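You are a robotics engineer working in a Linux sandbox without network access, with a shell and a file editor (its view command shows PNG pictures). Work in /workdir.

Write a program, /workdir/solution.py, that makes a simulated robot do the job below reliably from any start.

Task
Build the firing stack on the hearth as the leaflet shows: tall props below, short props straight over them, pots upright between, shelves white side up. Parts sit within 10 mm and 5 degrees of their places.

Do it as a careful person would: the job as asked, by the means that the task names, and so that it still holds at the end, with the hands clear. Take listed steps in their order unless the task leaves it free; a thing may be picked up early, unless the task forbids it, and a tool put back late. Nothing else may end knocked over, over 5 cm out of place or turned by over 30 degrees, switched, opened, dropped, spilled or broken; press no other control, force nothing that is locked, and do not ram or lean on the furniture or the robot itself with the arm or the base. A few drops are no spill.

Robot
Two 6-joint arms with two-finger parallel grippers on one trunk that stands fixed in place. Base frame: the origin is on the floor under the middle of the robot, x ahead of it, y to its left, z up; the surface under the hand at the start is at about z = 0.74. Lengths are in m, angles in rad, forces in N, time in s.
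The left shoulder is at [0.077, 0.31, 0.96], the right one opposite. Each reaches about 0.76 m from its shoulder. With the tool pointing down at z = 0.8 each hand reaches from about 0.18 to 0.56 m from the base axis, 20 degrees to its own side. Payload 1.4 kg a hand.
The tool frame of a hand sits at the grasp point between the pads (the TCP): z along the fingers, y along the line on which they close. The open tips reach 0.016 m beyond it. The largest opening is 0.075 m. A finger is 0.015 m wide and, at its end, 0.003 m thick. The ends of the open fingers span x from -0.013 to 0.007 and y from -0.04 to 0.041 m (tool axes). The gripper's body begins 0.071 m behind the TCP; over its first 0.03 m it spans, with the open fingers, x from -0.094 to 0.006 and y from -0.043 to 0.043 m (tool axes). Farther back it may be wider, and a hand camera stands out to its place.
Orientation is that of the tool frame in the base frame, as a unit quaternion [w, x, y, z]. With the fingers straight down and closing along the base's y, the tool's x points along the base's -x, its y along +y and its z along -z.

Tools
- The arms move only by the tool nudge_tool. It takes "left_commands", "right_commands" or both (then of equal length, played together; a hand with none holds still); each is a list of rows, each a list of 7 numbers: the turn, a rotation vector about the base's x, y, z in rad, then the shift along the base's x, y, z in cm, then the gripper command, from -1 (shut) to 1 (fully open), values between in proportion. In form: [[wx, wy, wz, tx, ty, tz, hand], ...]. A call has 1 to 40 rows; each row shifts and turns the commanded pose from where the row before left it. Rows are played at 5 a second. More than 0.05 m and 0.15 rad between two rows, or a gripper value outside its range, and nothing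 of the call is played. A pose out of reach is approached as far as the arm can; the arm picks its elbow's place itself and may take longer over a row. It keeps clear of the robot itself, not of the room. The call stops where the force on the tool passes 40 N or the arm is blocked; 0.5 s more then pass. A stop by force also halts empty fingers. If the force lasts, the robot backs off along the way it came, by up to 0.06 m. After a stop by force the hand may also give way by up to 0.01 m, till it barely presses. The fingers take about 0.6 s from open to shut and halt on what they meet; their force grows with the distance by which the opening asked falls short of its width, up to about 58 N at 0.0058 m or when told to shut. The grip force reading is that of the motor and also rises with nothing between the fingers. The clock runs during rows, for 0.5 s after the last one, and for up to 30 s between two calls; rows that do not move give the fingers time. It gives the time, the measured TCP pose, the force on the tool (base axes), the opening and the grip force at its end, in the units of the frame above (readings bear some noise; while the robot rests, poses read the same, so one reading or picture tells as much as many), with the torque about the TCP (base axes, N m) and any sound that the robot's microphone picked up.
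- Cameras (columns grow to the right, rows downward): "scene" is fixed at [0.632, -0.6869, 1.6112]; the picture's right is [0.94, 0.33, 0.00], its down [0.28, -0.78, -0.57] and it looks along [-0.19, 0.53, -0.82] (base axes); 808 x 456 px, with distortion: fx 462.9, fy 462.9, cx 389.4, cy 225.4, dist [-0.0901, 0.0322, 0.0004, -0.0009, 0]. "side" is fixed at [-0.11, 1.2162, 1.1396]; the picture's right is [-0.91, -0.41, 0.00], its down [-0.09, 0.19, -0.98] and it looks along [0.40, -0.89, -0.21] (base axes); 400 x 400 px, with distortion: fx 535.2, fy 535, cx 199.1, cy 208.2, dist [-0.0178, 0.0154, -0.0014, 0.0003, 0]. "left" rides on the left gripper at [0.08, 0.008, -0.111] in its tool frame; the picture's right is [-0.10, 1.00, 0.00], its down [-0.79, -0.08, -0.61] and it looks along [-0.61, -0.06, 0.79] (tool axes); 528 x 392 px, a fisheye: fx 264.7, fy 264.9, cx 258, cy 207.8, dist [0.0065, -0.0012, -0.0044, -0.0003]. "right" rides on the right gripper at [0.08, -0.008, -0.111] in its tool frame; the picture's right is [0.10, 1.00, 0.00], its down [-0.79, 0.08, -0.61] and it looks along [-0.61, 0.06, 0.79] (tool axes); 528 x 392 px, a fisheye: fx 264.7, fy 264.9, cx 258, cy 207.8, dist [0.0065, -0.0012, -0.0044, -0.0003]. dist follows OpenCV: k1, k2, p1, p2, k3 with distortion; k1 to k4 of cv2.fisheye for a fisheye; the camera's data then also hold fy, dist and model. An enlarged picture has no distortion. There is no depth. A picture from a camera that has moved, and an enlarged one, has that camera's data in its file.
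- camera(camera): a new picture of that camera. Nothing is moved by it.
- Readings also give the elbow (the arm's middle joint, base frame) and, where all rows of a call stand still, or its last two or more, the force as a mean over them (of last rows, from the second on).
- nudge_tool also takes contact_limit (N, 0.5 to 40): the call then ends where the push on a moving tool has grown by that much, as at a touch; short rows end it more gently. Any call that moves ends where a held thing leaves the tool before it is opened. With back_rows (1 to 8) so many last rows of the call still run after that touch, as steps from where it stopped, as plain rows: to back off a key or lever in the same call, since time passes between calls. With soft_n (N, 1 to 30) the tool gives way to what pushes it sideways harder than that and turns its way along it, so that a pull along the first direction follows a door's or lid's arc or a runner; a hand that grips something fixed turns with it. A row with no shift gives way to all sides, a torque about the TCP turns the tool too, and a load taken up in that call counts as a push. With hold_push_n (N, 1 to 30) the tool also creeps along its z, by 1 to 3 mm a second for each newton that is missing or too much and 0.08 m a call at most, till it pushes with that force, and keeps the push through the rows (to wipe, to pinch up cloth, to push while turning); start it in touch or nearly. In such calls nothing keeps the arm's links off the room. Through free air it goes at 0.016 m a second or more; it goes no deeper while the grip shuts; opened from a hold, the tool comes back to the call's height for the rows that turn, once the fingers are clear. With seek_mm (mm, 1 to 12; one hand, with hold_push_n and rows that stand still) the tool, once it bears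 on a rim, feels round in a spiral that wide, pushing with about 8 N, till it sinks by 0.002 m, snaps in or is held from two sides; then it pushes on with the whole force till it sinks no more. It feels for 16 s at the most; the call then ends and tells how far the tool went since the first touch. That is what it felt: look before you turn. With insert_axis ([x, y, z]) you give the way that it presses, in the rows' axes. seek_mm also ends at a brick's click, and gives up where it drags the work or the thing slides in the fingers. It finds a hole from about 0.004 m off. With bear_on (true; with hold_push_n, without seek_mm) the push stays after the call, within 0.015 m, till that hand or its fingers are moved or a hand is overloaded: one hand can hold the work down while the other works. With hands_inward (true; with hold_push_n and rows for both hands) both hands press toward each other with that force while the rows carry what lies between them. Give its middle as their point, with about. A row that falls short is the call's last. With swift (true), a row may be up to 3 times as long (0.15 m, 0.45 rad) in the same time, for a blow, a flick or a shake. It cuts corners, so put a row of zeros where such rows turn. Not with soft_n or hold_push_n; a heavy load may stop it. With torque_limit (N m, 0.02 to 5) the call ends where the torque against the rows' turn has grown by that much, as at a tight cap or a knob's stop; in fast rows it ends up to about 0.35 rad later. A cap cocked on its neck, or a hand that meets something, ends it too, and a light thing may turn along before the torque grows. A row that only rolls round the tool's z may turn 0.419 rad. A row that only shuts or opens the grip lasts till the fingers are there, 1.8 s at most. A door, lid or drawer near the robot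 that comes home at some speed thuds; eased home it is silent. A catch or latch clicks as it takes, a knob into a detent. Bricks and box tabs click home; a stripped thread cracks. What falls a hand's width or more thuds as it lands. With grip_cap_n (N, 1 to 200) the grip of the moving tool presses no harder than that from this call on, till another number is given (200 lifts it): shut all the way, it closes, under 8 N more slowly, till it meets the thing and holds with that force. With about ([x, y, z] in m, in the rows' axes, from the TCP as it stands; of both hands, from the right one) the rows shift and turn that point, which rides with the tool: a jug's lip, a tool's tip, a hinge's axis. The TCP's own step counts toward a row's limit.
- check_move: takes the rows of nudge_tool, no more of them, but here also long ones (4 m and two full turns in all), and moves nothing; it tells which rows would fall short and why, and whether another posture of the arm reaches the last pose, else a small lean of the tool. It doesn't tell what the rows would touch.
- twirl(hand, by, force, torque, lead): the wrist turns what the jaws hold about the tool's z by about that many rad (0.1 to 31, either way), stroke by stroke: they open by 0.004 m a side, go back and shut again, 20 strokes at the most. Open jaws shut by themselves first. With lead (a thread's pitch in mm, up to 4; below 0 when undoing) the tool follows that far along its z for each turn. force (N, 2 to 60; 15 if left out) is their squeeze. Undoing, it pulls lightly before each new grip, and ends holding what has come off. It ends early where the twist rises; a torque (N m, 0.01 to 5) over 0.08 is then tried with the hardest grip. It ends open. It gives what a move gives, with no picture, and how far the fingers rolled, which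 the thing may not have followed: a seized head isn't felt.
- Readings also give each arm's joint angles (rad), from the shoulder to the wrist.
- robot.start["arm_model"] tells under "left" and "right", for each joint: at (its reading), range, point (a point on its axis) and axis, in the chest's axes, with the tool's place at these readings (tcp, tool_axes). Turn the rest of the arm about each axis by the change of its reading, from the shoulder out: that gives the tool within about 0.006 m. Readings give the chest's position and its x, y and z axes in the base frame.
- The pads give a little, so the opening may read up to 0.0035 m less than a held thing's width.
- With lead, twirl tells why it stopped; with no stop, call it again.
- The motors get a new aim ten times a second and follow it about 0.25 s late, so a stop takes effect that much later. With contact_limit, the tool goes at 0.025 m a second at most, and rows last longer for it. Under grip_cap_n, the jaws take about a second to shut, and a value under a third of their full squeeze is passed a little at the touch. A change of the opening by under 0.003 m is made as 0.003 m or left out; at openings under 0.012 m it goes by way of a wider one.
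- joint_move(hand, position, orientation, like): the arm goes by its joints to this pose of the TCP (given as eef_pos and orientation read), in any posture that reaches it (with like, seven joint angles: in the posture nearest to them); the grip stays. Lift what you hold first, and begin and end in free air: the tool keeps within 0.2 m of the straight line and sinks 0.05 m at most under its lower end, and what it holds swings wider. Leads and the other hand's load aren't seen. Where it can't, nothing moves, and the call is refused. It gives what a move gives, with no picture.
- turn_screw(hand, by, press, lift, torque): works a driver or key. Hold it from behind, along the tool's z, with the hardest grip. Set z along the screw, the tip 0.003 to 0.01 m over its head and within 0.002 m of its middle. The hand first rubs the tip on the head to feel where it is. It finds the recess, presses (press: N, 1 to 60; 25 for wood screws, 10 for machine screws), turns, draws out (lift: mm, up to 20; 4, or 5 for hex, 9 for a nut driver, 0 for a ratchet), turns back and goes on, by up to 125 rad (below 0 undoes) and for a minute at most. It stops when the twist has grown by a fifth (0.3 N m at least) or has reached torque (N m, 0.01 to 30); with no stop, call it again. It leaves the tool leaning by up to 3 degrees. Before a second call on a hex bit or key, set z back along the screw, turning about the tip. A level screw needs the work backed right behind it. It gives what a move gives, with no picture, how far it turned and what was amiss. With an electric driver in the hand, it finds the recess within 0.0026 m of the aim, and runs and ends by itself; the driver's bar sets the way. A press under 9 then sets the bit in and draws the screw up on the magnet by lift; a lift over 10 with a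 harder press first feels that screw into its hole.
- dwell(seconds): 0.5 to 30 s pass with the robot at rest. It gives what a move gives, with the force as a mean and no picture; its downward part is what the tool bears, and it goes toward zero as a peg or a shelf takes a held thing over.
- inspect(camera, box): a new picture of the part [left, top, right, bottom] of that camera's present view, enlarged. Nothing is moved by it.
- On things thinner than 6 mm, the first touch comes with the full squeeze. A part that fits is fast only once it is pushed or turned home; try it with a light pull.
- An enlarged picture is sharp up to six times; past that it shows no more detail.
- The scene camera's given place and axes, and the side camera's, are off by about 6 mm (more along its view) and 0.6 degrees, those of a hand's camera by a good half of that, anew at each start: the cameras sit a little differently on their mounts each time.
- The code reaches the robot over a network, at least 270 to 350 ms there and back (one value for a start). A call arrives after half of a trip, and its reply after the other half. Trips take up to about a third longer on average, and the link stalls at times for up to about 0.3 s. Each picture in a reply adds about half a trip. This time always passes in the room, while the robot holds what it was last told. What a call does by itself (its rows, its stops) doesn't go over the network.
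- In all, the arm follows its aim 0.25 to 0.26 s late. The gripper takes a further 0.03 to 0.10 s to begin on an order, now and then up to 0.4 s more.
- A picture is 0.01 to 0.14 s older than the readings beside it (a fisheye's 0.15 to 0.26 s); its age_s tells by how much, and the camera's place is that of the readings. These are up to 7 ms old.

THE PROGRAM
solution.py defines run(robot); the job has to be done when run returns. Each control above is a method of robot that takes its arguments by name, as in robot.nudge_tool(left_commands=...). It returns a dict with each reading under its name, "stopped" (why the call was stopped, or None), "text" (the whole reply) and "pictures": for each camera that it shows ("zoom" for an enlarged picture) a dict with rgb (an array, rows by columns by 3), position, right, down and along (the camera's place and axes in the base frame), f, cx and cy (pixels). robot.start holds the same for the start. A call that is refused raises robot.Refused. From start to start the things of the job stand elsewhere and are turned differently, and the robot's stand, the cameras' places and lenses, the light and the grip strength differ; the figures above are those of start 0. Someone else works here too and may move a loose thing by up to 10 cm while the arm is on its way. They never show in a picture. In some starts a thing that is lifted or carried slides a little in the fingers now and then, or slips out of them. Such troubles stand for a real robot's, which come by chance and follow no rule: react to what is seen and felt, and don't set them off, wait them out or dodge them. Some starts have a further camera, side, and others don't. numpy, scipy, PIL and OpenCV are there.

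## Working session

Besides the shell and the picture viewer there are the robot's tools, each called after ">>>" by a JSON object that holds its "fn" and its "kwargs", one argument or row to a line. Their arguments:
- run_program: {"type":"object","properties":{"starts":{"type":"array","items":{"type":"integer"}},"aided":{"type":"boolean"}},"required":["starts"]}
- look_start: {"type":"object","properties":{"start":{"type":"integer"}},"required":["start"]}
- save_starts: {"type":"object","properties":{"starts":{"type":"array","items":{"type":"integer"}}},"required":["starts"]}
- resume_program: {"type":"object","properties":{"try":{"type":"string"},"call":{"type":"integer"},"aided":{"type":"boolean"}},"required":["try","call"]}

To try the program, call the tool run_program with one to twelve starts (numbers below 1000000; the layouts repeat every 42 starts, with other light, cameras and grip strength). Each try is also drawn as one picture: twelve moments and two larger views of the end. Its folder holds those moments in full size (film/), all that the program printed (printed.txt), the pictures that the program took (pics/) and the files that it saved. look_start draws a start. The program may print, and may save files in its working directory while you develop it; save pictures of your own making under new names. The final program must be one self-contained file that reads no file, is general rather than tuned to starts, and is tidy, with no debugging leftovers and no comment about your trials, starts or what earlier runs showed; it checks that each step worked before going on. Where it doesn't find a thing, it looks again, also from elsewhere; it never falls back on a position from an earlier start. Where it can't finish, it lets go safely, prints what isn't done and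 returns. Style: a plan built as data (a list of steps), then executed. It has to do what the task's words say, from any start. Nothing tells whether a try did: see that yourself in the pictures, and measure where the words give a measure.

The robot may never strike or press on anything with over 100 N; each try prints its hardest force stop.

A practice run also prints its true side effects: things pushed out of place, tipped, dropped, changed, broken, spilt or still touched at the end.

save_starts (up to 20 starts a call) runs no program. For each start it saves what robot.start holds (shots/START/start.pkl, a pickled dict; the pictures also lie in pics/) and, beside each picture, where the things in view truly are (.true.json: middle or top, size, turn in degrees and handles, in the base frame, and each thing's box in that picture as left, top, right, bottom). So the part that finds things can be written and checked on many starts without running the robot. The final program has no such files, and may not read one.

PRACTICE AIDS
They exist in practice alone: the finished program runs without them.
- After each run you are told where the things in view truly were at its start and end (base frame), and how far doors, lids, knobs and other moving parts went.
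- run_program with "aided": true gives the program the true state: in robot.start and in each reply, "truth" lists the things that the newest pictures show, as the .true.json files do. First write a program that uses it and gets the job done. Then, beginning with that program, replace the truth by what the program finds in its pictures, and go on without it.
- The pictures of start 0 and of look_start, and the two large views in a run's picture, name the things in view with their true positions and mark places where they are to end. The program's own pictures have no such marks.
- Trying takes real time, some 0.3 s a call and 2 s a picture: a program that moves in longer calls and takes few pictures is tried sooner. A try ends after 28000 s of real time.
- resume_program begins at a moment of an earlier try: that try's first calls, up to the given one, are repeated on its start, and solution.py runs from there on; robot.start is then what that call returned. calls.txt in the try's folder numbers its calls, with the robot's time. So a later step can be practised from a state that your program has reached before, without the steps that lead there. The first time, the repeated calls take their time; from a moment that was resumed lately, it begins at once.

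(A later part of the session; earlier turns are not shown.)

```bash
cd /workdir; cat src/g_plan.py
```

```text
# ---------------------------------------------------------------------------------------- planning

KILN = (0.36, -0.53, 0.15, 1.12)        # from the hearth's middle: x, y; then its radius and top
ROBOT_PLATE = Block(box((-100, 165), (-440, 440), (0, 855)), "hand")
LEAFLET_SPACE = Block([(x, y, z) for y in (-235, 235) for x, z in ((-4, 0), (154, 255), (250, 0))], "paper")


def finger_spheres():
    """Points on the faces of the shut fingers: place in the tool frame, radius, and the way that each opens."""
    points = []
    for z in (16.6, 12, 7, 2, -3, -9, -15, -22, -30, -39, -48, -58):
        least, thick = (np.interp(-z, -FINGER[:, 0], FINGER[:, column]) for column in (1, 2))
        for part in np.linspace(0, 1, 2 + int((FINGER_EDGE - least) / (8 if z > -25 else 16))):
            x = FINGER_EDGE + part * (least - FINGER_EDGE)
            for y in [thick * (1 - 0.3 * part) + 0.5] + [0] * (part in (0, 1)):
                points += [(x * MM, side * y * MM, z * MM, 0, side) for side in (-1, 1)]
    return np.array(points)


def body_spheres():
    """The same for the rest of the hand: its body, the fingers' slides, the motors, the camera and its stalk."""
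    spheres = [(x, y, -73, 21, 0) for x in (-79, -56, -32, -9) for y in (-28, 0, 28)]
    spheres += [(x, 9 * side, -73, 21, side) for x in (-79, -56, -32, -9) for side in (-1, 1)]
    spheres += [(-44, 0, -105, 36, 0), (-44, 0, -135, 36, 0), (-44, 0, -166, 55, 0)]
    spheres += [(88, y, -121, 22, 0) for y in (-8, 8)] + [(x, 0, -126, 13, 0) for x in (0, 16, 32, 48, 64)]
    return np.array(spheres) * [MM, MM, MM, MM, 1]


FINGER_SPHERES, BODY_SPHERES = finger_spheres(), body_spheres()


def resting(hand):
    """The joints at which an arm waits, turned away to its own side."""
    return np.array([0.9 * side_of(hand), 0.0, 1.7, 1.2, 0.0, 0.0])


def load_spheres(arm):
    """Points on both ends of the part in the hand, in the tool frame."""
    if not arm.held:
        return np.zeros((0, 5))
    shape = arm.held.shape
    points = [polar(r, a, z) for z in (0, shape.height) for r in np.arange(shape.radius, 0, -0.03)
              for a in np.linspace(0, 2 * np.pi, 8 + int(r / 0.004), endpoint=False)]
    return np.c_[carry(arm.in_hand, points), np.zeros((len(points), 2))]


class Obstacles:
    """All that one arm has to keep clear of, as columns (x, y, radius, top) and convex blocks."""

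    def __init__(self, bench, arm, but=(), stack_top=None):
        self.arm = arm
        self.columns = [(*shoulder_of(hand)[:2], 0.055, 1.0) for hand in HANDS] + [(-0.03, 0, 0.04, 2.0)]
        other = HANDS[arm.hand == "left"]
        self.columns += [(*place[:2], 0.08, place[2] + 0.08) for place in forward(other, resting(other))[1][1:]]
        self.blocks = [(np.eye(4), ROBOT_PLATE)]
        if bench.hearth:
            self.columns.append((*(bench.hearth.position[:2] + KILN[:2]), *KILN[2:]))
        if stack_top:
            self.columns.append((*bench.hearth.position[:2], SHAPES["shelf"].radius, stack_top))
        for thing in bench.things:
            if thing.kind == "leaflet":
                self.blocks.append((inverse(thing.pose), LEAFLET_SPACE))
            elif thing not in but:
                axis = carry(thing.pose, np.outer((0, 0.5, 1), UP) * thing.shape.height)
                top = axis[:, 2].max() + thing.shape.radius * np.sin(tilt_of(thing.pose))
                spots = axis if norm(axis[2, :2] - axis[0, :2]) > 4 * MM else axis[1:2]
                self.columns += [(*spot[:2], thing.shape.radius, top) for spot in spots]

    def gap(self, joints, opening, floor=TABLE, foot=None):
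        """The least distance from the arm and its load to anything, for each set of joints.

        Where foot gives the height on which a part rests, the load is left out and the fingers may go that low.
        """
        spheres = np.vstack([FINGER_SPHERES, BODY_SPHERES] + ([] if foot else [load_spheres(self.arm)]))
        slide = np.multiply.outer(opening / 2, np.outer(spheres[:, 4], (0, 1, 0)))
        points, under_fingers = carry(self.arm.tool_at(joints), spheres[:, :3] + slide), np.inf
        if foot:
            heights = points[:, :len(FINGER_SPHERES), 2]
            under_fingers = 4.5 * MM + 2 * (heights.min(1) - foot)
            np.maximum(heights, foot + 0.02, out=heights)
        _, elbow, wrist, _ = np.moveaxis(forward(self.arm.hand, joints)[1], 1, 0)
        points = np.hstack([points] + [(wrist + part * (elbow - wrist))[:, None] for part in (0, 0.25, 0.5)])
        radii = np.r_[spheres[:, 3], 0.055, 0.045, 0.045]
        gaps = points[..., 2] - floor
        low, high = points.min((0, 1), initial=9), points.max((0, 1), initial=-9)
        for x, y, radius, top in self.columns:
            if norm(np.clip((x, y), low[:2], high[:2]) - (x, y)) < radius + 0.08 and top > low[2] - 0.08:
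                aside, above = np.hypot(points[..., 0] - x, points[..., 1] - y) - radius, points[..., 2] - top
                gaps = np.minimum(gaps, np.hypot(np.maximum(aside, 0), np.maximum(above, 0))
                                  + np.minimum(np.maximum(aside, above), 0))
        for into, block in self.blocks:
            gaps = np.minimum(gaps, (carry(into, points) @ block.normals.T + block.offsets).max(-1))
        return np.minimum((gaps - radii).min(-1, initial=1), under_fingers)

    def strain(self, poses, openings, foot, lift):
        """How awkward each tool pose is for taking or leaving a part whose foot is that high; inf if unfit."""
        flat, openings = poses.reshape(-1, 4, 4), np.broadcast_to(openings, poses.shape[:-2]).ravel()
        joints = self.arm.joints_for(flat)
        slack = np.minimum(room(joints), 0.03 + room(self.arm.joints_for(shifted(flat, lift * UP))))
        usable, cost = (slack > 0.03) & (np.abs(flat[:, 2, 1]) < 0.27), np.full(len(flat), np.inf)
        gap = self.gap(joints[usable], openings[usable], foot=foot)
        cost[usable] = (np.where(gap > 2 * MM, (6 * MM / np.maximum(gap, MM)) ** 2, np.inf)
                        + (0.07 / slack[usable]) ** 2 + joints[usable] ** 2 @ (0.05, 0, 0, 0, 0.3, 0.1))
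        return cost.reshape(poses.shape[:-2])

    def route(self, goal, opening):
        """Legs that go straight up, across, and straight down till just clear above the goal pose."""
        arm, heights = self.arm, np.outer(np.arange(0, 0.3, 0.01), UP)
        ups, downs = (arm.joints_for(shifted(pose, heights)) for pose in (arm.tool, goal))
        ups[0] = arm.joints
        ups = ups[:1 + np.argmin(np.r_[room(ups[1:]) > -0.01, False])]
        downs = downs[:np.argmin(np.r_[room(downs) > 0, False])]
        way = np.linspace(0, 1, 28)[:, None]
        bends = [np.array([0, -up, fold, up - fold - lean, 0, 0])
                 for up in (0, 0.12, 0.25, 0.45) for fold in (0, -0.25, 0.3) for lean in (0, 0.3)]
        for margin, floor in ((25 * MM, TABLE + 0.07), (20 * MM, TABLE), (12 * MM, TABLE), (5 * MM, TABLE)):
            starts, ends = (np.flatnonzero(self.gap(leg, opening, floor) > margin) for leg in (ups, downs))
            options = sorted(itertools.product(starts[:12:3], ends[:12:3], bends),
                             key=lambda option: 0.04 * (option[0] + option[1]) + 1.5 * norm(option[2]))
            for i, j, bend in options:
                across = ups[i] + way * (downs[j] - ups[i]) + np.sin(np.pi * way) * bend
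                across = np.clip(across, JOINT_LOW, JOINT_HIGH)
                if self.gap(across, opening, floor).min() > 0.8 * margin:
                    return ups[:i + 1], across, downs[ends[0]:j + 1][::-1]
        raise Trouble("no free way for the arm")


@dataclass
class Grasp:
    pose: np.ndarray        # of the tool, in the part's frame
    width: float
    cost: float


# For each kind (mm): the heights of the finger tips over its foot, and the ways across it (yaw, offset, width).
ACROSS = {
    "tall prop": ((32, 46), [(0, 0, 24.9)]),
    "short prop": ((14, 24), [(0, 0, 24.9)]),
    "beaker": ((35, 43), [(0, 0, 45)]),
    "bowl": ((9, 16), [(0, 0, 48)]),
    "vase": ((6,), [(0, 0, 46)]),
    "cone pack": ((2.5,), [(0, 0, 20), (180, 0, 20), (90, 0, 44), (270, 0, 44)]),
    "shelf": ((1.5,), [(0, 53.5, 56), (0, -53.5, 56)]),
}
# For each kind (mm): the heights over its foot at which the finger tips may take it when it has fallen over.
WAISTS = {"tall prop": (37, 55), "short prop": (22, 33), "beaker": (36, 48), "bowl": (22,), "vase": (26,),
          "cone pack": (10,)}
PAD_MIDDLE, PAD_END = np.array([-3, 0, 4]) * MM, np.array([1, 0, 11]) * MM
FINGER_ROOM = 13 * MM                   # by this much the fingers open wider than the part
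DETOUR = 3.0                            # the cost of setting a part down on the way


def grasps_for(kind):
    """Ways to hold an upright part.  A shelf is held across its ring, with one finger in the hole."""
    tips, ways = ACROSS[kind]
    corners = np.array([(FINGER_EDGE, 0, FINGER[0, 0]), (FINGER[0, 1], 0, FINGER[0, 0])]) * MM
    for tip, (yaw, offset, width), pitch in itertools.product(tips, ways, (0, 10, 20, 30, 36, 42, 47, 52, 57)):
        axes = tool_axes(yaw * DEG, pitch * DEG)
        position = np.array([0, offset * MM, 0]) - axes @ (PAD_END if tips[0] < 5 else PAD_MIDDLE)
        position[2] = tip * MM - (corners @ axes[2]).min()
        yield Grasp(frame(position, axes), width * MM, ((pitch - 15) / 35) ** 2 + 0.4 * tips.index(tip))


def turning_grasps_for(kind):
    """Ways to hold a part aslant, so that the wrist can turn it between standing, lying and upside down."""
    slants = (10, 22, 32, 38, 45, 52, 58, 70) + (125, 135, 145) * (kind in POTS)
    for waist, (yaw, _, width), slant, sign in itertools.product(WAISTS[kind], ACROSS[kind][1], slants, (1, -1)):
        axes = tool_axes(yaw * DEG, sign * slant * DEG)
        yield Grasp(frame(waist * MM * UP - axes @ PAD_END, axes), width * MM, 0.0)


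GRASPS = {kind: list(grasps_for(kind)) for kind in STOCK}
TURNING_GRASPS = {kind: list(turning_grasps_for(kind)) for kind in WAISTS}
FULL_CIRCLE = np.arange(0, 360, 10) * DEG
SKEWS = np.arange(-30, 31, 10) * DEG    # closing fingers square up a cone pack that they meet this much askew


def is_upset(part):
    """Whether a part has to be turned before it can be held in the usual way."""
    return tilt_of(part.pose) > 20 * DEG and part.kind != "shelf"


class Handlings:
    """The cost of each arm, grasp and turning of the part, for taking or leaving it at one pose."""

    def __init__(self, surroundings, kind, pose, taking, grasps=None, any_way_round=False):
        self.arms, self.grasps, self.pose = [each.arm for each in surroundings], grasps or GRASPS[kind], pose
        self.turns, extra, level = FULL_CIRCLE, 0, tilt_of(pose) < 20 * DEG
        widths = np.array([[grasp.width] for grasp in self.grasps])
        if not is_round(kind) and not (any_way_round and level):
            self.turns = SKEWS if taking and level else np.zeros(1)
            extra = (self.turns / np.where(widths < 0.03, 15 * DEG, 3 * DEG)) ** 2
            widths = widths + 2 * SHAPES[kind].radius * np.abs(np.sin(self.turns))
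        self.openings = np.minimum(widths + FINGER_ROOM, FULL_OPENING) + 0 * self.turns
        self.tools = pose @ upright((0, 0, 0), self.turns) @ np.array([[grasp.pose] for grasp in self.grasps])
        foot = carry(pose, SHAPES[kind].corners)[:, 2].min()
        lift = 0.04 if taking else np.clip(0.93 - foot, 0.04, 0.1)
        self.costs = np.array([each.strain(self.tools, self.openings, foot, lift) for each in surroundings])
        self.costs += extra + np.array([[grasp.cost / 2] for grasp in self.grasps])

    @property
    def least(self):
        """The cost of each arm and grasp at its best turning."""
        return self.costs.min(-1)

    def end(self, arm, grasp):
        """The part's pose, turned to suit that arm and grasp (both are indices)."""
        return self.pose @ upright((0, 0, 0), self.turns[self.costs[arm, grasp].argmin()])


class Transfer:
    """The best way for one arm to take a part and set it down; its cost is infinite if there is none."""

    def __init__(self, part, take, leave, cost_after=0.0):
        costs = take.least + leave.least
        a, g = np.unravel_index(costs.argmin(), costs.shape)
        turning = take.costs[a, g].argmin()
        self.part, self.arm, self.grasp, self.cost = part, take.arms[a], take.grasps[g], costs.min() + cost_after
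        self.hold = inverse(part.pose) @ take.tools[g, turning]     # the tool in the part's frame
        self.opening, self.end = take.openings[g, turning], leave.end(a, g)


def cheapest(transfers):
    return min((t for t in transfers if t and np.isfinite(t.cost)), key=lambda t: t.cost, default=None)


def roomy_spots(bench, part, count):
    """Shifts from the origin to spots on the bench with room for the part, the handiest first."""
    def reach(thing):
        return thing.shape.radius if thing.stands else thing.shape.bound

    spots = lattice((BENCH_FRONT + 0.05, 0.1), (-0.48, 0.48), 0.03) + bench.hearth.position * [1, 1, 0]
    taken = [(thing.middle, reach(thing)) for thing in bench.parts + [bench.hearth] if thing is not part]
    taken += [(batten, SHAPES["shelf"].radius) for batten in bench.battens]
    free = np.min([norm(spots[:, :2] - middle[:2]) - radius for middle, radius in taken], 0) - reach(part)
    merit = np.minimum(free, 0.07) - 0.1 * norm(spots[:, :2] - (0.38, 0)) - 0.05 * norm(spots - part.position)
    merit[free < 0.02] = -np.inf
    chosen = []
    while len(chosen) < count and np.isfinite(merit.max()):
        chosen.append(spots[merit.argmax()])
        merit[norm(spots - chosen[-1]) < 0.06] = -np.inf
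    return chosen


ON_BENCH = upright((0, 0, TABLE))


def stopover(bench, part, leave, now, later):
    """The best transfer to a free spot on the bench, from which the part can later go on to where it is left."""
    take, best = Handlings(now, part.kind, part.pose, True), None
    for tried, spot in enumerate(roomy_spots(bench, part, 14)):
        if best and best.cost < take.least.min() + leave.least.min() + 1 + 0.3 * tried:
            break
        down, up = (Handlings(around, part.kind, shifted(ON_BENCH, spot), taking, any_way_round=True)
                    for around, taking in ((now, False), (later, True)))
        onward = (up.costs + leave.least[..., None]).min((0, 1))
        down.costs += onward.min() if is_round(part.kind) else onward
        best = cheapest([best, Transfer(part, take, down)])
    return best


def lying_poses(kind, spots):
    return [shifted(pose, spot) for spot in spots for pose in laid(kind, [POTS.get(kind, 90)], 45)]


def righting(bench, part, around):
    """The best transfer that stands a fallen part up, or else lays it down so that the next one can."""
    kind, grasps, spots = part.kind, TURNING_GRASPS[part.kind], roomy_spots(bench, part, 16)
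    poses = [part.pose] + [end_for_end(part)] * kind.endswith("prop")
    takes = [Handlings(around, kind, pose, True, grasps) for pose in poses]
    if not spots or np.isinf(min(take.least.min() for take in takes)):
        return None
    ups = [Handlings(around, kind, shifted(ON_BENCH, spot), False, grasps, True) for spot in spots]
    best = cheapest(Transfer(part, take, up) for take in takes for up in ups)
    if best and best.cost < 4 * DETOUR:
        return best
    onward = np.min([up.least for up in ups], 0)
    downs = [Handlings(around, kind, pose, False, grasps) for pose in lying_poses(kind, spots[:6])]
    return cheapest([best] + [Transfer(part, take, down, (down.least + onward).min() + DETOUR)
                              for take in takes for down in downs])


def unloading(bench, arm):
    """A pose on the bench in which the part in the hand can be left: standing if that can be done, else lying."""
    kind, grasps = arm.held.kind, [Grasp(inverse(arm.in_hand), arm.width, 0.0)]
    spots, around = roomy_spots(bench, arm.held, 16), [Obstacles(bench, arm)]
    for poses in ([shifted(ON_BENCH, spot) for spot in spots], lying_poses(kind, spots) * (kind != "shelf")):
        leaves = [Handlings(around, kind, pose, False, grasps, True) for pose in poses]
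        best = min(leaves, key=lambda leave: leave.least.min(), default=None)
        if best and np.isfinite(best.least.min()):
            return best.end(0, 0)
    raise Trouble(f"no spot was found on which to leave the {kind}")
```

```bash
cd /workdir; cat src/h_job.py; cat dev/dbg.py dev/build.sh
```

```text
# ----------------------------------------------------------------------------------------- the job

@dataclass(frozen=True)
class Place:
    """A place in the stack: the kind that goes there, its bearing on the circle, and the height of its foot."""
    kind: str
    bearing: float | None   # degrees from the ring at the back; None for the middle
    level: float            # above the hearth's top

    def pose(self, hearth):
        spot = polar(0 if self.bearing is None else CIRCLE, (self.bearing or 0) * DEG, HEARTH_HEIGHT + self.level)
        return hearth.pose @ frame(spot)

    def __str__(self):
        where = "in the middle" if self.bearing is None else f"at {self.bearing} degrees"
        return f"a {self.kind} {where}, {self.level / MM:.0f} mm over the hearth"


def firing_stack():
    """The leaflet's places in its order; within a layer, those at the back come first."""
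    places, level = [], 0.0
    for prop, ware in (("tall prop", "beaker"), ("short prop", "bowl")):
        places += [Place(prop, bearing, level) for bearing in (0, 120, 240)]
        places += [Place(ware, bearing, level) for bearing in (60, 300, 180)]
        level += SHAPES[prop].height
        places.append(Place("shelf", None, level))
        level += SHAPES["shelf"].height
    return places + [Place("cone pack", 90, level), Place("vase", 270, level)]


STACK = firing_stack()
IN_PLACE, SQUARE = 6.5 * MM, 4 * DEG    # the task's 10 mm and 5 degrees, less what the measuring may be off by
SQUEEZE = {"shelf": 45, "tall prop": 25, "short prop": 25, "cone pack": 15, "beaker": 12, "bowl": 12, "vase": 12}
# Points to look at on each arm's side, from the hearth's middle, with the heading from which to do so.
SURVEY = ((-0.02, 0.02, 0), (0.1, 0.1, 0.6), (-0.1, 0.2, -0.3), (0.12, 0.33, 0), (-0.05, 0.44, 0))


class Job:
    def __init__(self, robot):
        self.arms = [Arm(robot, hand) for hand in HANDS]
        self.bench = Bench()
        self.last_arm = self.arms[0]
        self.dice = np.random.default_rng(0)        # so that no search looks from the same places twice

    # ---- the state of the stack

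    def occupant(self, place):
        for part in self.bench.of_kind(place.kind):
            miss = difference(part.pose, place.pose(self.bench.hearth))
            if part.stands and norm(miss[:3]) < IN_PLACE and (is_round(part.kind) or abs(miss[5]) < SQUARE):
                return part
        return None

    def top_level(self):
        return max((place.level for place in STACK if self.occupant(place)), default=0.0)

    def is_filled(self, place):
        return place.level < self.top_level() or self.occupant(place) is not None

    def over_hearth(self, part):
        return norm(part.middle[:2] - self.bench.hearth.position[:2]) < self.bench.hearth.shape.radius

    def loose(self, kind=None):
        """The parts that are neither in their places nor built over."""
        placed, top = [self.occupant(place) for place in STACK], TABLE + HEARTH_HEIGHT + self.top_level()
        return [part for part in self.bench.parts if kind in (None, part.kind) and part not in placed
                and not (self.over_hearth(part) and part.middle[2] < top)]

    # ---- getting about

    def surroundings(self, **options):
        return [Obstacles(self.bench, arm, **options) for arm in self.arms]

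    def travel(self, arm, goal, opening=0.0):
        """Bring the tool to a pose, or as near above it as is clear; the other arm makes way first."""
        for other in self.arms:
            if other is not arm:
                self.park(other)
        self.last_arm = arm
        arm.follow(Obstacles(self.bench, arm).route(goal, arm.width if arm.held else max(arm.opening, opening)))

    def park(self, arm):
        rest = resting(arm.hand)
        if np.abs(arm.joints - rest).max() > 0.1:
            arm.follow(Obstacles(self.bench, arm).route(arm.tool_at(rest), arm.opening))

    # ---- looking

    def look(self, arm):
        """Take a picture where the arm is, and check the map against it."""
        view, missed = arm.view(), len(self.bench.missed)
        support = self.bench.register(view, arm)
        if len(self.bench.missed) > missed:
            raise Trouble(f"a {self.bench.missed[-1].kind} is not where it was")
        return view, support

    def confirm(self, arm, part):
        if not borne_out(self.look(arm)[1], [part], 0.45):
            self.bench.forget(part)
            raise Trouble(f"the {part.kind} is not seen where it should be")

    def view_of(self, arm, point, heading=0.0, pitch=12 * DEG, distance=0.33):
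        """Go and take a picture of a point from about that side, slant and distance."""
        bearing = np.arctan2(*(point - shoulder_of(arm.hand))[1::-1])
        choices = np.array(list(itertools.product(np.arange(-1.2, 1.21, 0.2), np.arange(0, 0.8, 0.12),
                                                  (0.25, 0.29, 0.33, 0.38, 0.46))))
        axes = tool_axes(bearing + choices[:, 0], choices[:, 1])
        sight_lines = choices[:, 2:] * (axes @ unit(np.array([-0.25, 0, 1])))
        poses = frame(point - sight_lines - axes @ arm.mount[:3, 3], axes)
        joints = arm.joints_for(poses)
        cost = np.square((choices - (heading, pitch, distance)) / (0.5, 0.3, 0.07)).sum(1)
        gaps = Obstacles(self.bench, arm).gap(joints, FULL_OPENING, TABLE + 0.09)
        cost[(room(joints) < 0.06) | (gaps < 0.035)] = np.inf
        if np.isinf(cost.min()):
            return None
        self.travel(arm, poses[cost.argmin()])
        return arm.view()

    def views_round(self, arm, point, headings):
        """Pictures of the topmost surface at a point from several sides, fitted to the map."""
        views, point = [], np.r_[point[:2], self.bench.floor_at(point[None])]
        for heading in headings:
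            view = self.view_of(arm, point, heading + self.dice.normal(0, 0.15), self.dice.uniform(0, 0.4), 0.27)
            if view:
                self.bench.register(view, arm)
                views.append(view)
        return views

    def search(self):
        """Look for the lacking parts, in any stance: first round where they were last, then all over the bench."""
        bench = self.bench
        points = [part.middle for part in bench.missed[:3]]
        tour = lattice((-0.09, 0.13), (-0.5, 0.5), 0.2) + bench.hearth.position
        for point in points + sorted(tour, key=lambda spot: norm(spot - points[0]) if points else spot[1]):
            if not bench.lacking():
                break
            arm = self.last_arm if abs(point[1]) < 0.08 else self.arms[int(point[1] < 0)]
            views = self.views_round(arm, point, (-0.9, 0, 0.9))
            for first in views if len(views) > 1 else ():
                bench.discover([first] + [view for view in views if view is not first], LEANING, point)
        bench.missed = []

    # ---- choosing

    def handiest(self, place):
        """The loose part to use for this place, with regard to the other open places of its layer."""
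        parts = self.loose(place.kind)
        places = [place] + [other for other in STACK if (other.kind, other.level) == (place.kind, place.level)
                            and other != place and not self.is_filled(other)][:len(parts) - 1]
        takes = [Handlings(self.surroundings(but=[part]), place.kind, part.pose, True).least for part in parts]
        leaves = [Handlings(self.surroundings(), place.kind, p.pose(self.bench.hearth), False).least for p in places]
        costs = np.array([[min((take + leave).min(), take.min() + leave.min() + DETOUR) for leave in leaves]
                          for take in takes])
        costs[:, 1:] = np.minimum(costs[:, 1:], 20)
        orders = itertools.permutations(range(len(parts)), len(places))
        return parts[min(orders, key=lambda order: costs[order, range(len(places))].sum())[0]]

    def setting_aside(self, part, later=None):
        """The best transfer of a part to a free spot on the bench, from which it can later go to its place."""
        now, transfer = self.surroundings(but=[part]), None
        if not is_upset(part):
            place = min((place for place in STACK if place.kind == part.kind), key=self.is_filled)
            leave = Handlings(self.surroundings(but=self.loose()), part.kind, place.pose(self.bench.hearth), False)
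            transfer = stopover(self.bench, part, leave, now, later or now)
        if not (transfer or part.stands or part.kind == "shelf"):
            transfer = righting(self.bench, part, now)
        return transfer

    def unblocking(self, part):
        """A transfer that takes away a neighbour which keeps the fingers from this part, if there is one."""
        grasps = (TURNING_GRASPS if is_upset(part) else GRASPS)[part.kind]
        nearest = sorted(self.loose(), key=lambda other: norm(other.middle - part.middle))
        for count in range(1, min(len(nearest), 5) + 1):
            take = Handlings(self.surroundings(but=nearest[:count]), part.kind, part.pose, True, grasps)
            if np.isfinite(take.least.min()):
                return self.setting_aside(nearest[count - 1]) if count > 1 else None
        return None

    def transfer_for(self, part, place):
        """The next transfer for a part: straight to this place if it belongs there, else by way of the bench."""
        direct = None
        if part.kind == place.kind and not is_upset(part):
            around = self.surroundings(but=[part])
            take = Handlings(around, part.kind, part.pose, True)
            leave = Handlings(around, part.kind, place.pose(self.bench.hearth), False)
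            direct = Transfer(part, take, leave)
            if direct.cost < take.least.min() + leave.least.min() + DETOUR:
                return direct
            direct.cost -= 1
        return cheapest([direct, self.setting_aside(part)]) or self.unblocking(part)

    def choose(self, place):
        """The transfer to make next for this place.  Parts that have fallen or stand on something come first."""
        strays = [part for part in self.loose() if not part.stands or part.position[2] > TABLE + BATTEN + 5 * MM]
        for part in sorted(strays, key=lambda stray: -stray.middle[2]):
            transfer = self.transfer_for(part, place)
            if transfer:
                return transfer
        if any(self.over_hearth(part) for part in strays):
            raise Trouble("a stray part could not be taken off the stack")
        if not self.loose(place.kind):
            self.search()
            raise Trouble(f"a {place.kind} was lacking")
        part = self.handiest(place)
        transfer = self.transfer_for(part, place)
        if not transfer:
            self.bench.forget(part)
            raise Trouble(f"no way was found to grasp the {place.kind}")
        return transfer

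    def hemmed_in(self):
        """A transfer that brings forward a part which the growing stack would put out of reach, if there is one."""
        for kind in list(dict.fromkeys(place.kind for place in STACK if not self.is_filled(place)))[1:]:
            index = max(i for i, place in enumerate(STACK) if place.kind == kind)
            top = TABLE + HEARTH_HEIGHT + max(place.level + SHAPES[place.kind].height for place in STACK[:index])
            gone = [part for part in self.loose() if all(place.kind != part.kind for place in STACK[index:])]
            for part in self.loose(kind) if kind != "shelf" else ():
                later = self.surroundings(but=gone + [part], stack_top=top)
                now, then = (Handlings(around, kind, part.pose, True).least.min()
                             for around in (self.surroundings(but=[part]), later))
                if then > max(DETOUR, now + 1.5) and (transfer := self.setting_aside(part, later)):
                    return transfer
        return None

    # ---- taking and setting down

    def take(self, transfer):
        arm, part, hold = transfer.arm, transfer.part, transfer.hold
        self.travel(arm, part.pose @ hold, transfer.opening)
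        arm.open(transfer.opening)
        part.cov = part.cov + part.leeway(1 * MM, 1 * DEG)
        self.confirm(arm, part)
        arm.settle(level_with(part.pose @ hold, arm.tool), 1.5 * MM, 0.02)
        arm.glide(shifted(part.pose @ hold, 3 * MM * UP), 0.012)
        self.look(arm)
        if norm(difference(part.pose @ hold, arm.tool)[:3]) > 14 * MM:
            arm.relax()
            self.bench.forget(part)
            raise Trouble(f"the fingers were held up on their way round the {part.kind}")
        arm.settle(part.pose @ hold, 1.5 * MM, 1 * MM)
        self.bench.things.remove(part)
        arm.in_hand = inverse(arm.tool) @ part.pose
        arm.shut(part, SQUEEZE[part.kind])
        if abs(arm.width + 2 * MM - transfer.grasp.width) > 5 * MM:
            width = arm.width
            self.bench.missed.append(part)
            arm.open(transfer.opening)
            raise Trouble(f"the fingers closed to {width / MM:.0f} mm on the {part.kind}")
        # The pads centre the part and square it up; only its place along them and its swing stay as they were met.
        met = difference(inverse(part.pose @ hold) @ arm.tool, np.eye(4)) * (1, 0, 1, 0, 1, 0)
        arm.in_hand = inverse(transfer.grasp.pose @ nudged(np.eye(4), met))

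    def check_load(self, arm):
        """Look at the part in the hand and at what lies below it.  Returns how far it has slid and swung."""
        view, _ = self.look(arm)
        before, tool = arm.held.pose, view.pose @ inverse(arm.mount)
        track_load(arm.enlarge(view, arm.held), self.bench.things, arm.held, tool)
        arm.in_hand = inverse(tool) @ arm.held.pose
        return difference(arm.held.pose, before)

    def put(self, arm, end):
        """Set the held part down in that pose, feeling for its support, and check that it stays there."""
        part, foot = arm.held, carry(end, arm.held.shape.corners)[:, 2].min()

        def tool_for(height, aside=0.0):
            tool = end @ inverse(arm.in_hand)
            return shifted(tool, height * UP + aside * np.cross(tool[:3, 1], UP))

        def watch_load():
            slide = self.check_load(arm)
            if norm(slide[:3]) > 5 * MM or norm(slide[3:]) > 5 * DEG:
                if np.isinf(Obstacles(self.bench, arm).strain(tool_for(0), arm.width + 8 * MM, foot, 0.03)):
                    raise Trouble(f"the {part.kind} has slid too far in the fingers to be set down there")

        self.travel(arm, tool_for(0))
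        watch_load()
        if arm.tool[2, 3] < tool_for(10 * MM)[2, 3]:
            arm.glide(level_with(arm.tool, tool_for(12 * MM)))
        arm.settle(level_with(tool_for(0), arm.tool), 2 * MM, 0.02)
        arm.glide(tool_for(12 * MM), 0.012)
        for aside in (0, 3 * MM, -3 * MM):
            watch_load()
            arm.settle(tool_for(8 * MM, aside), 1.2 * MM, 2.5 * MM)
            arm.lower(tool_for(-5 * MM if foot < TABLE + MM else 0, aside))
            arm.relax()
            height = arm.tool[2, 3] - tool_for(0)[2, 3]
            if height < (8 * MM if foot < TABLE + MM or aside < 0 else 3.5 * MM):
                break
            arm.glide(shifted(arm.tool, 9 * MM * UP))
        else:
            raise Trouble(f"something keeps the {part.kind} from going down")
        part.pose = level_with(frame((arm.tool @ arm.in_hand)[:3, 3], end[:3, :3]), end)
        part.cov = part.leeway(2 * MM, 3 * DEG)
        self.bench.things.append(part)
        arm.open(arm.width + FINGER_ROOM)
        arm.glide(shifted(arm.tool, np.clip(0.93 - foot, 0.04, 0.06) * UP))
        self.confirm(arm, part)

    def move(self, transfer):
        self.take(transfer)
        self.put(transfer.arm, transfer.end)

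    def recover(self):
        """After any trouble: empty the hands, and find again what is missing from the map."""
        for arm in self.arms:
            if arm.lost:
                self.bench.missed.insert(0, arm.lost)
                arm.lost = None
            if arm.held:
                self.put(arm, unloading(self.bench, arm))
        if self.bench.missed:
            self.search()

    def let_go(self):
        """Lower whatever is still held on to what lies below it, open the fingers and take the arms away."""
        for arm in self.arms:
            if arm.held:
                with suppress(Trouble):
                    lowest = carry(arm.tool @ arm.in_hand, arm.held.shape.corners)[:, 2].min()
                    arm.lower(shifted(arm.tool, (TABLE - lowest) * UP))
                    arm.relax()
                with suppress(Trouble):
                    arm.open(arm.width + FINGER_ROOM)
                    arm.glide(shifted(arm.tool, 0.08 * UP))
        with suppress(Trouble):
            self.clear()

    # ---- the steps

    def find_hearth(self):
        bench = self.bench
        for x, arm in itertools.product((0.46, 0.55, 0.38), self.arms):
            side = side_of(arm.hand)
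            heading = 0.4 * side + self.dice.normal(0, 0.1)
            view = None if bench.hearth else self.view_of(arm, np.array([x, 0.03 * side, TABLE]), heading, distance=0.38)
            if view:
                bench.find_hearth(view, arm)
                if bench.hearth:
                    bench.register(view, arm)

    def survey(self):
        """Find the leaflet and all the parts, and let both arms learn where they are."""
        bench, views = self.bench, []
        for arm, (x, y, heading) in itertools.product(self.arms, SURVEY):
            side = side_of(arm.hand)
            view = self.view_of(arm, bench.hearth.position + (x, side * y, 0), side * heading + self.dice.normal(0, 0.1))
            if view:
                arm.measure_fingers(view)
                if bench.register(view, arm):
                    views.insert(0, view)
                    if not bench.of_kind("leaflet"):
                        bench.find_leaflet(view)
                    bench.discover(views)
        if not views:
            raise Trouble("no picture could be matched to the hearth")
        bench.adjust(views)
        for first in views:
            bench.discover([first] + [view for view in views if view is not first])
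        bench.missed = []
        self.search()
        bench.battens = [shelf.position for shelf in bench.of_kind("shelf")]

    def make_room(self):
        for _ in range(4):
            transfer = self.hemmed_in()
            if not transfer:
                break
            self.move(transfer)

    def fill(self, place):
        if not self.is_filled(place):
            self.move(self.choose(place))

    def inspect(self):
        """Look over the stack from two sides; a part of its top layer that is not plainly seen is sought anew."""
        layer = [self.occupant(place) for place in STACK if place.level == self.top_level() and self.occupant(place)]
        views = self.views_round(self.last_arm, self.bench.hearth.position, (-0.7, 0.7))
        for part in layer:
            pose = part.pose
            if not any(borne_out(fit([view], self.bench.things, [part], [2])[0], [part], 0.45)
                       for view in views if part in self.bench.things):
                self.bench.forget(part)
            part.pose = pose

    def clear(self):
        for arm in self.arms:
            self.park(arm)


@dataclass
class Step:
    name: str
    do: Callable
    holds: Callable = lambda: True      # whether what the step is to bring about is the case
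    attempts: int = 0


MOST_ATTEMPTS = 12


def build_plan(job):
    plan = [Step("find the hearth", job.find_hearth, lambda: job.bench.hearth is not None),
            Step("find the parts", job.survey)]
    for kind, layer in itertools.groupby(STACK, key=lambda place: place.kind):
        plan.append(Step("look over the stack", job.inspect) if kind == "shelf" else None)
        plan.append(Step("bring forward what the stack would hem in", job.make_room))
        plan += [Step(f"set {place}", partial(job.fill, place), partial(job.is_filled, place)) for place in layer]
    plan += [Step("look over the stack", job.inspect), Step("take the hands clear", job.clear)]
    return [step for step in plan if step]


def execute(plan, job):
    """Work through the plan, going back to any step that no longer holds.  Returns the steps that are not done."""
    index = 0
    while index < len(plan) and plan[index].attempts < MOST_ATTEMPTS:
        plan[index].attempts += 1
        try:
            job.recover()
            index = next((i for i in range(index) if not plan[i].holds()), index)
            plan[index].do()
            index += plan[index].holds()
        except Trouble as trouble:
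            print(f"{plan[index].name}: {trouble}")
    return plan[index:]


def run(robot):
    job = Job(robot)
    left = execute(build_plan(job), job)
    if left:
        job.let_go()
        print("Not done:", *(step.name for step in left), sep="\n  ")
    else:
        print("The firing stack is built.")


# ======================================================================== development logging
import pickle, time, traceback, sys
np.set_printoptions(precision=1, suppress=True, linewidth=200)
_LOG = []; _run = run; _JOB = []; _T = [0.0, None]; _S = {}; _CFG = dict(drop=0.0, most=0, keep=True, kinds=None)
_KIND={'tall kiln prop':'tall prop','short kiln prop':'short prop','raw blue beaker':'beaker','raw pink bowl':'bowl','kiln shelf':'shelf','raw green vase':'vase','cone pack':'cone pack'}
_U = np.r_[[1e3] * 3, [1 / DEG] * 3]
class _Spy:
    def __init__(s, r): s.r = r; s.start = r.start; s.Refused = r.Refused; s.n = 0; s.pics = 0; s.drops = 0; s.rng = np.random.default_rng(int(abs(r.start['left_eef_pos'][0]) * 1e4) + _CFG.get('seed', 0))
    def __getattr__(s, name):
        f = getattr(s.r, name)
        def g(**k):
            fake = False
            if name == 'nudge_tool' and _S.pop('carry', None) and s.drops < _CFG['most'] and s.rng.random() < _CFG['drop']:
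                key = list(k)[0]; R = np.array(k[key]); a = _JOB[0].arms[key[0] == 'r']; n = s.rng.integers(5, 18)
                if a.held and n + 3 < len(R) and (_CFG['kinds'] is None or a.held.kind in _CFG['kinds']):
                    R = np.vstack([R[:n + 2], np.zeros((4, 7))]); R[n:, 6] = min(1, 2 * (a.width + .008) / FULL_OPENING - 1); R[-2:, 6] = -1; k = {key: R.tolist()}; fake = True; s.drops += 1; print('FORCED DROP row', n)
            r = f(**k); s.n += 1; _T[0] = r.get('time', 0)
            if fake: r['stopped'] = 'the held thing left the tool'
            if name in ('camera', 'inspect'): _T[1] = r.get('truth'); s.pics += 1
            _LOG.append((name, k, r))
            if name == 'nudge_tool' and _JOB:
                h = 'left' if 'left_commands' in k else 'right'; a = _JOB[0].arms[h == 'right']; R = np.array(k[h + '_commands']); j = joints_from(r, h)
                T = a.tool_at(j)
                print(f"   #{s.n} t{_T[0]:.0f} {h[0]} {_S.get('m')} n{len(R)} cmd", R[:, 3:6].sum(0) * 10, 'did', difference(T, a.tool)[:3] * 1e3, 'at', T[:3, 3] * 1e3, 'lag', difference(a.tool_at(a.aim + a.sag(j)) if a.in_hand is not None or not a.held else T, T)[:3] * 1e3, 'F', np.array(r[h + '_contact_force']), f"w{r[h+'_width']*1e3:.1f} g{r[h+'_finger_force']}", r['stopped'] or '', *[l for l in r['text'].split('\n') if 'ound' in l or 'hud' in l])
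            return r
        return g
def _wrap(cls, name, after=None, before=None):
    f = getattr(cls, name)
    def g(*a, **k):
        if before: before(*a, **k)
        r = f(*a, **k)
        if after: after(r, *a, **k)
        return r
    setattr(cls, name, g)
def _true(t):
    c = [o for o in (_T[1] or []) if _KIND.get(o['name']) == t.kind]
    if not c: return ''
    H = _JOB[0].bench.hearth.position; G = np.array([round(H[0] / .05 + .2) * .05 - .01, round(H[1] / .05) * .05, TABLE]); m = t.middle - H + G
    o = min(c, key=lambda o: norm(np.array(o['centre']) - m)); return f"err{(m - o['centre']) * 1e3} tilt {tilt_of(t.pose) / DEG:.1f}/{o['tilt']}" + (f" yaw {yaw_of(t.pose)/DEG:.0f}/{o['yaw']}" if t.kind == 'cone pack' else '')
def _reg0(b, v, a): _S['p'] = v.pose; _S['th'] = list(b.things)
def _reg(s, b, v, a):
    _S['s'] = s; _S['v'] = v
    _LOG.append(('view', dict(pose=v.pose, things=[(t.kind, t.pose) for t in b.things], missed=[(t.kind, t.pose) for t in b.missed], held=a.held and (a.held.kind, a.held.pose), hand=a.hand, mount=a.mount, width=a.width), None))
    low = [(t.kind, c) for (_, t), c in s.items() if c[0] > 20 and c[1] < .4 * c[0]]
    print(f"   look{len([1 for e in _LOG if e[0] == 'view']) - 1} {a.hand[0]}", tally(s, _S['th']), 'corr', difference(v.pose @ inverse(a.mount), _S['p'] @ inverse(a.mount)) * _U, 'LOW' if low else '', *low)
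_wrap(Bench, 'register', _reg, _reg0)
_wrap(Bench, 'forget', None, lambda b, p: print('FORGET', p.kind, p.middle * 1e3, _true(p)))
_wrap(Job, '__init__', lambda r, j, *a: _JOB.append(j))
def _found(r, b, views, manners=1, near=None):
    if manners > 1: _LOG.append(('discover', dict(n=len(views)), None))
    if r or manners > 1: print('   found' if manners == 1 else f'FOUND cpu {time.process_time():.0f}', *[(t.kind, (t.middle * 1e3).round().tolist(), _true(t), tally(fit(views, b.things, [Thing(t.kind, t.pose)], [2])[0], b.things).tolist() if 0 else '') for t in r])
_wrap(Bench, 'discover', _found)
_wrap(Job, 'survey', lambda r, j: print('SURVEY lacking', j.bench.lacking(), 'hearth', j.bench.hearth.position * 1e3, f'{yaw_of(j.bench.hearth.pose) / DEG:.1f}', 'leaflet', [((t.position - j.bench.hearth.position) * 1e3, round(yaw_of(t.pose) / DEG)) for t in j.bench.of_kind('leaflet')], 'mounts', *[np.median(a.mounts, 0)[:3] * 1e3 for a in j.arms]))
_wrap(Job, 'search', None, lambda j: j.bench.lacking() and print('SEARCH', j.bench.lacking(), f'cpu {time.process_time():.0f}'))
_wrap(Job, 'confirm', lambda r, j, a, p: print('   confirm', p.kind, tally(_S['s'], [p]), 'rel', (p.position - j.bench.hearth.position) * 1e3, _true(p)))
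def _load(r, j, a):
    print('   load slid', r * _U, _true(a.held)); _LOG.append(('zoom', dict(in_hand=_S['ih']), None))
_wrap(Job, 'check_load', _load, lambda j, a: _S.update(ih=a.in_hand))
_pit = lambda T: (180 - tilt_of(T) / DEG) * np.sign(1e-9 - T[2, 0])
_wrap(Job, 'take', None, lambda j, t: print(f"TAKE {t.part.kind} {t.arm.hand} pitch {_pit(t.part.pose @ t.hold):.0f}/{_pit(t.end @ t.grasp.pose):.0f} tilt {tilt_of(t.part.pose) / DEG:.0f}/{tilt_of(t.end) / DEG:.0f} cost {t.cost:.1f} at", t.part.position * 1e3, f'cpu {time.process_time():.0f}'))
def _put0(j, a, end): print('PUT', end[:3, 3] * 1e3); _S['part'] = a.held; _S['carry'] = True
_wrap(Job, 'put', lambda r, j, a, end: print(f"DONE {_S['part'].kind} off", difference(_S['part'].pose, end) * _U), _put0)
for _m in ('follow', 'settle', 'lower', 'relax', 'open', 'shut'): _wrap(Arm, _m, lambda r, *a, **k: _S.update(m='glide'), lambda *a, _m=_m, **k: _S.update(m=_m))
def run(robot):
    spy = _Spy(robot)
    try: _run(spy)
    except Exception: traceback.print_exc(file=sys.stdout)
    for e in _LOG:
        if e[2]: e[2].pop('text', None)
    if _CFG['keep']: pickle.dump((robot.start, _LOG), open('log.pkl', 'wb'))
    print(' ' * 3000); print('END calls', spy.n, 'pics', spy.pics, 'filled', sum(_JOB[0].occupant(p) is not None for p in STACK), f'cpu {time.process_time():.0f}')
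#!/bin/bash
# usage: build.sh [extra files...]  -> solution.py
cd /workdir
cat $(python3 -c "
import glob,os
print(' '.join(sorted(glob.glob('src/*.py'),key=lambda f:os.path.basename(f).replace('_',' '))))") "$@" > solution.py
python3 -m py_compile solution.py && wc -l solution.py
```

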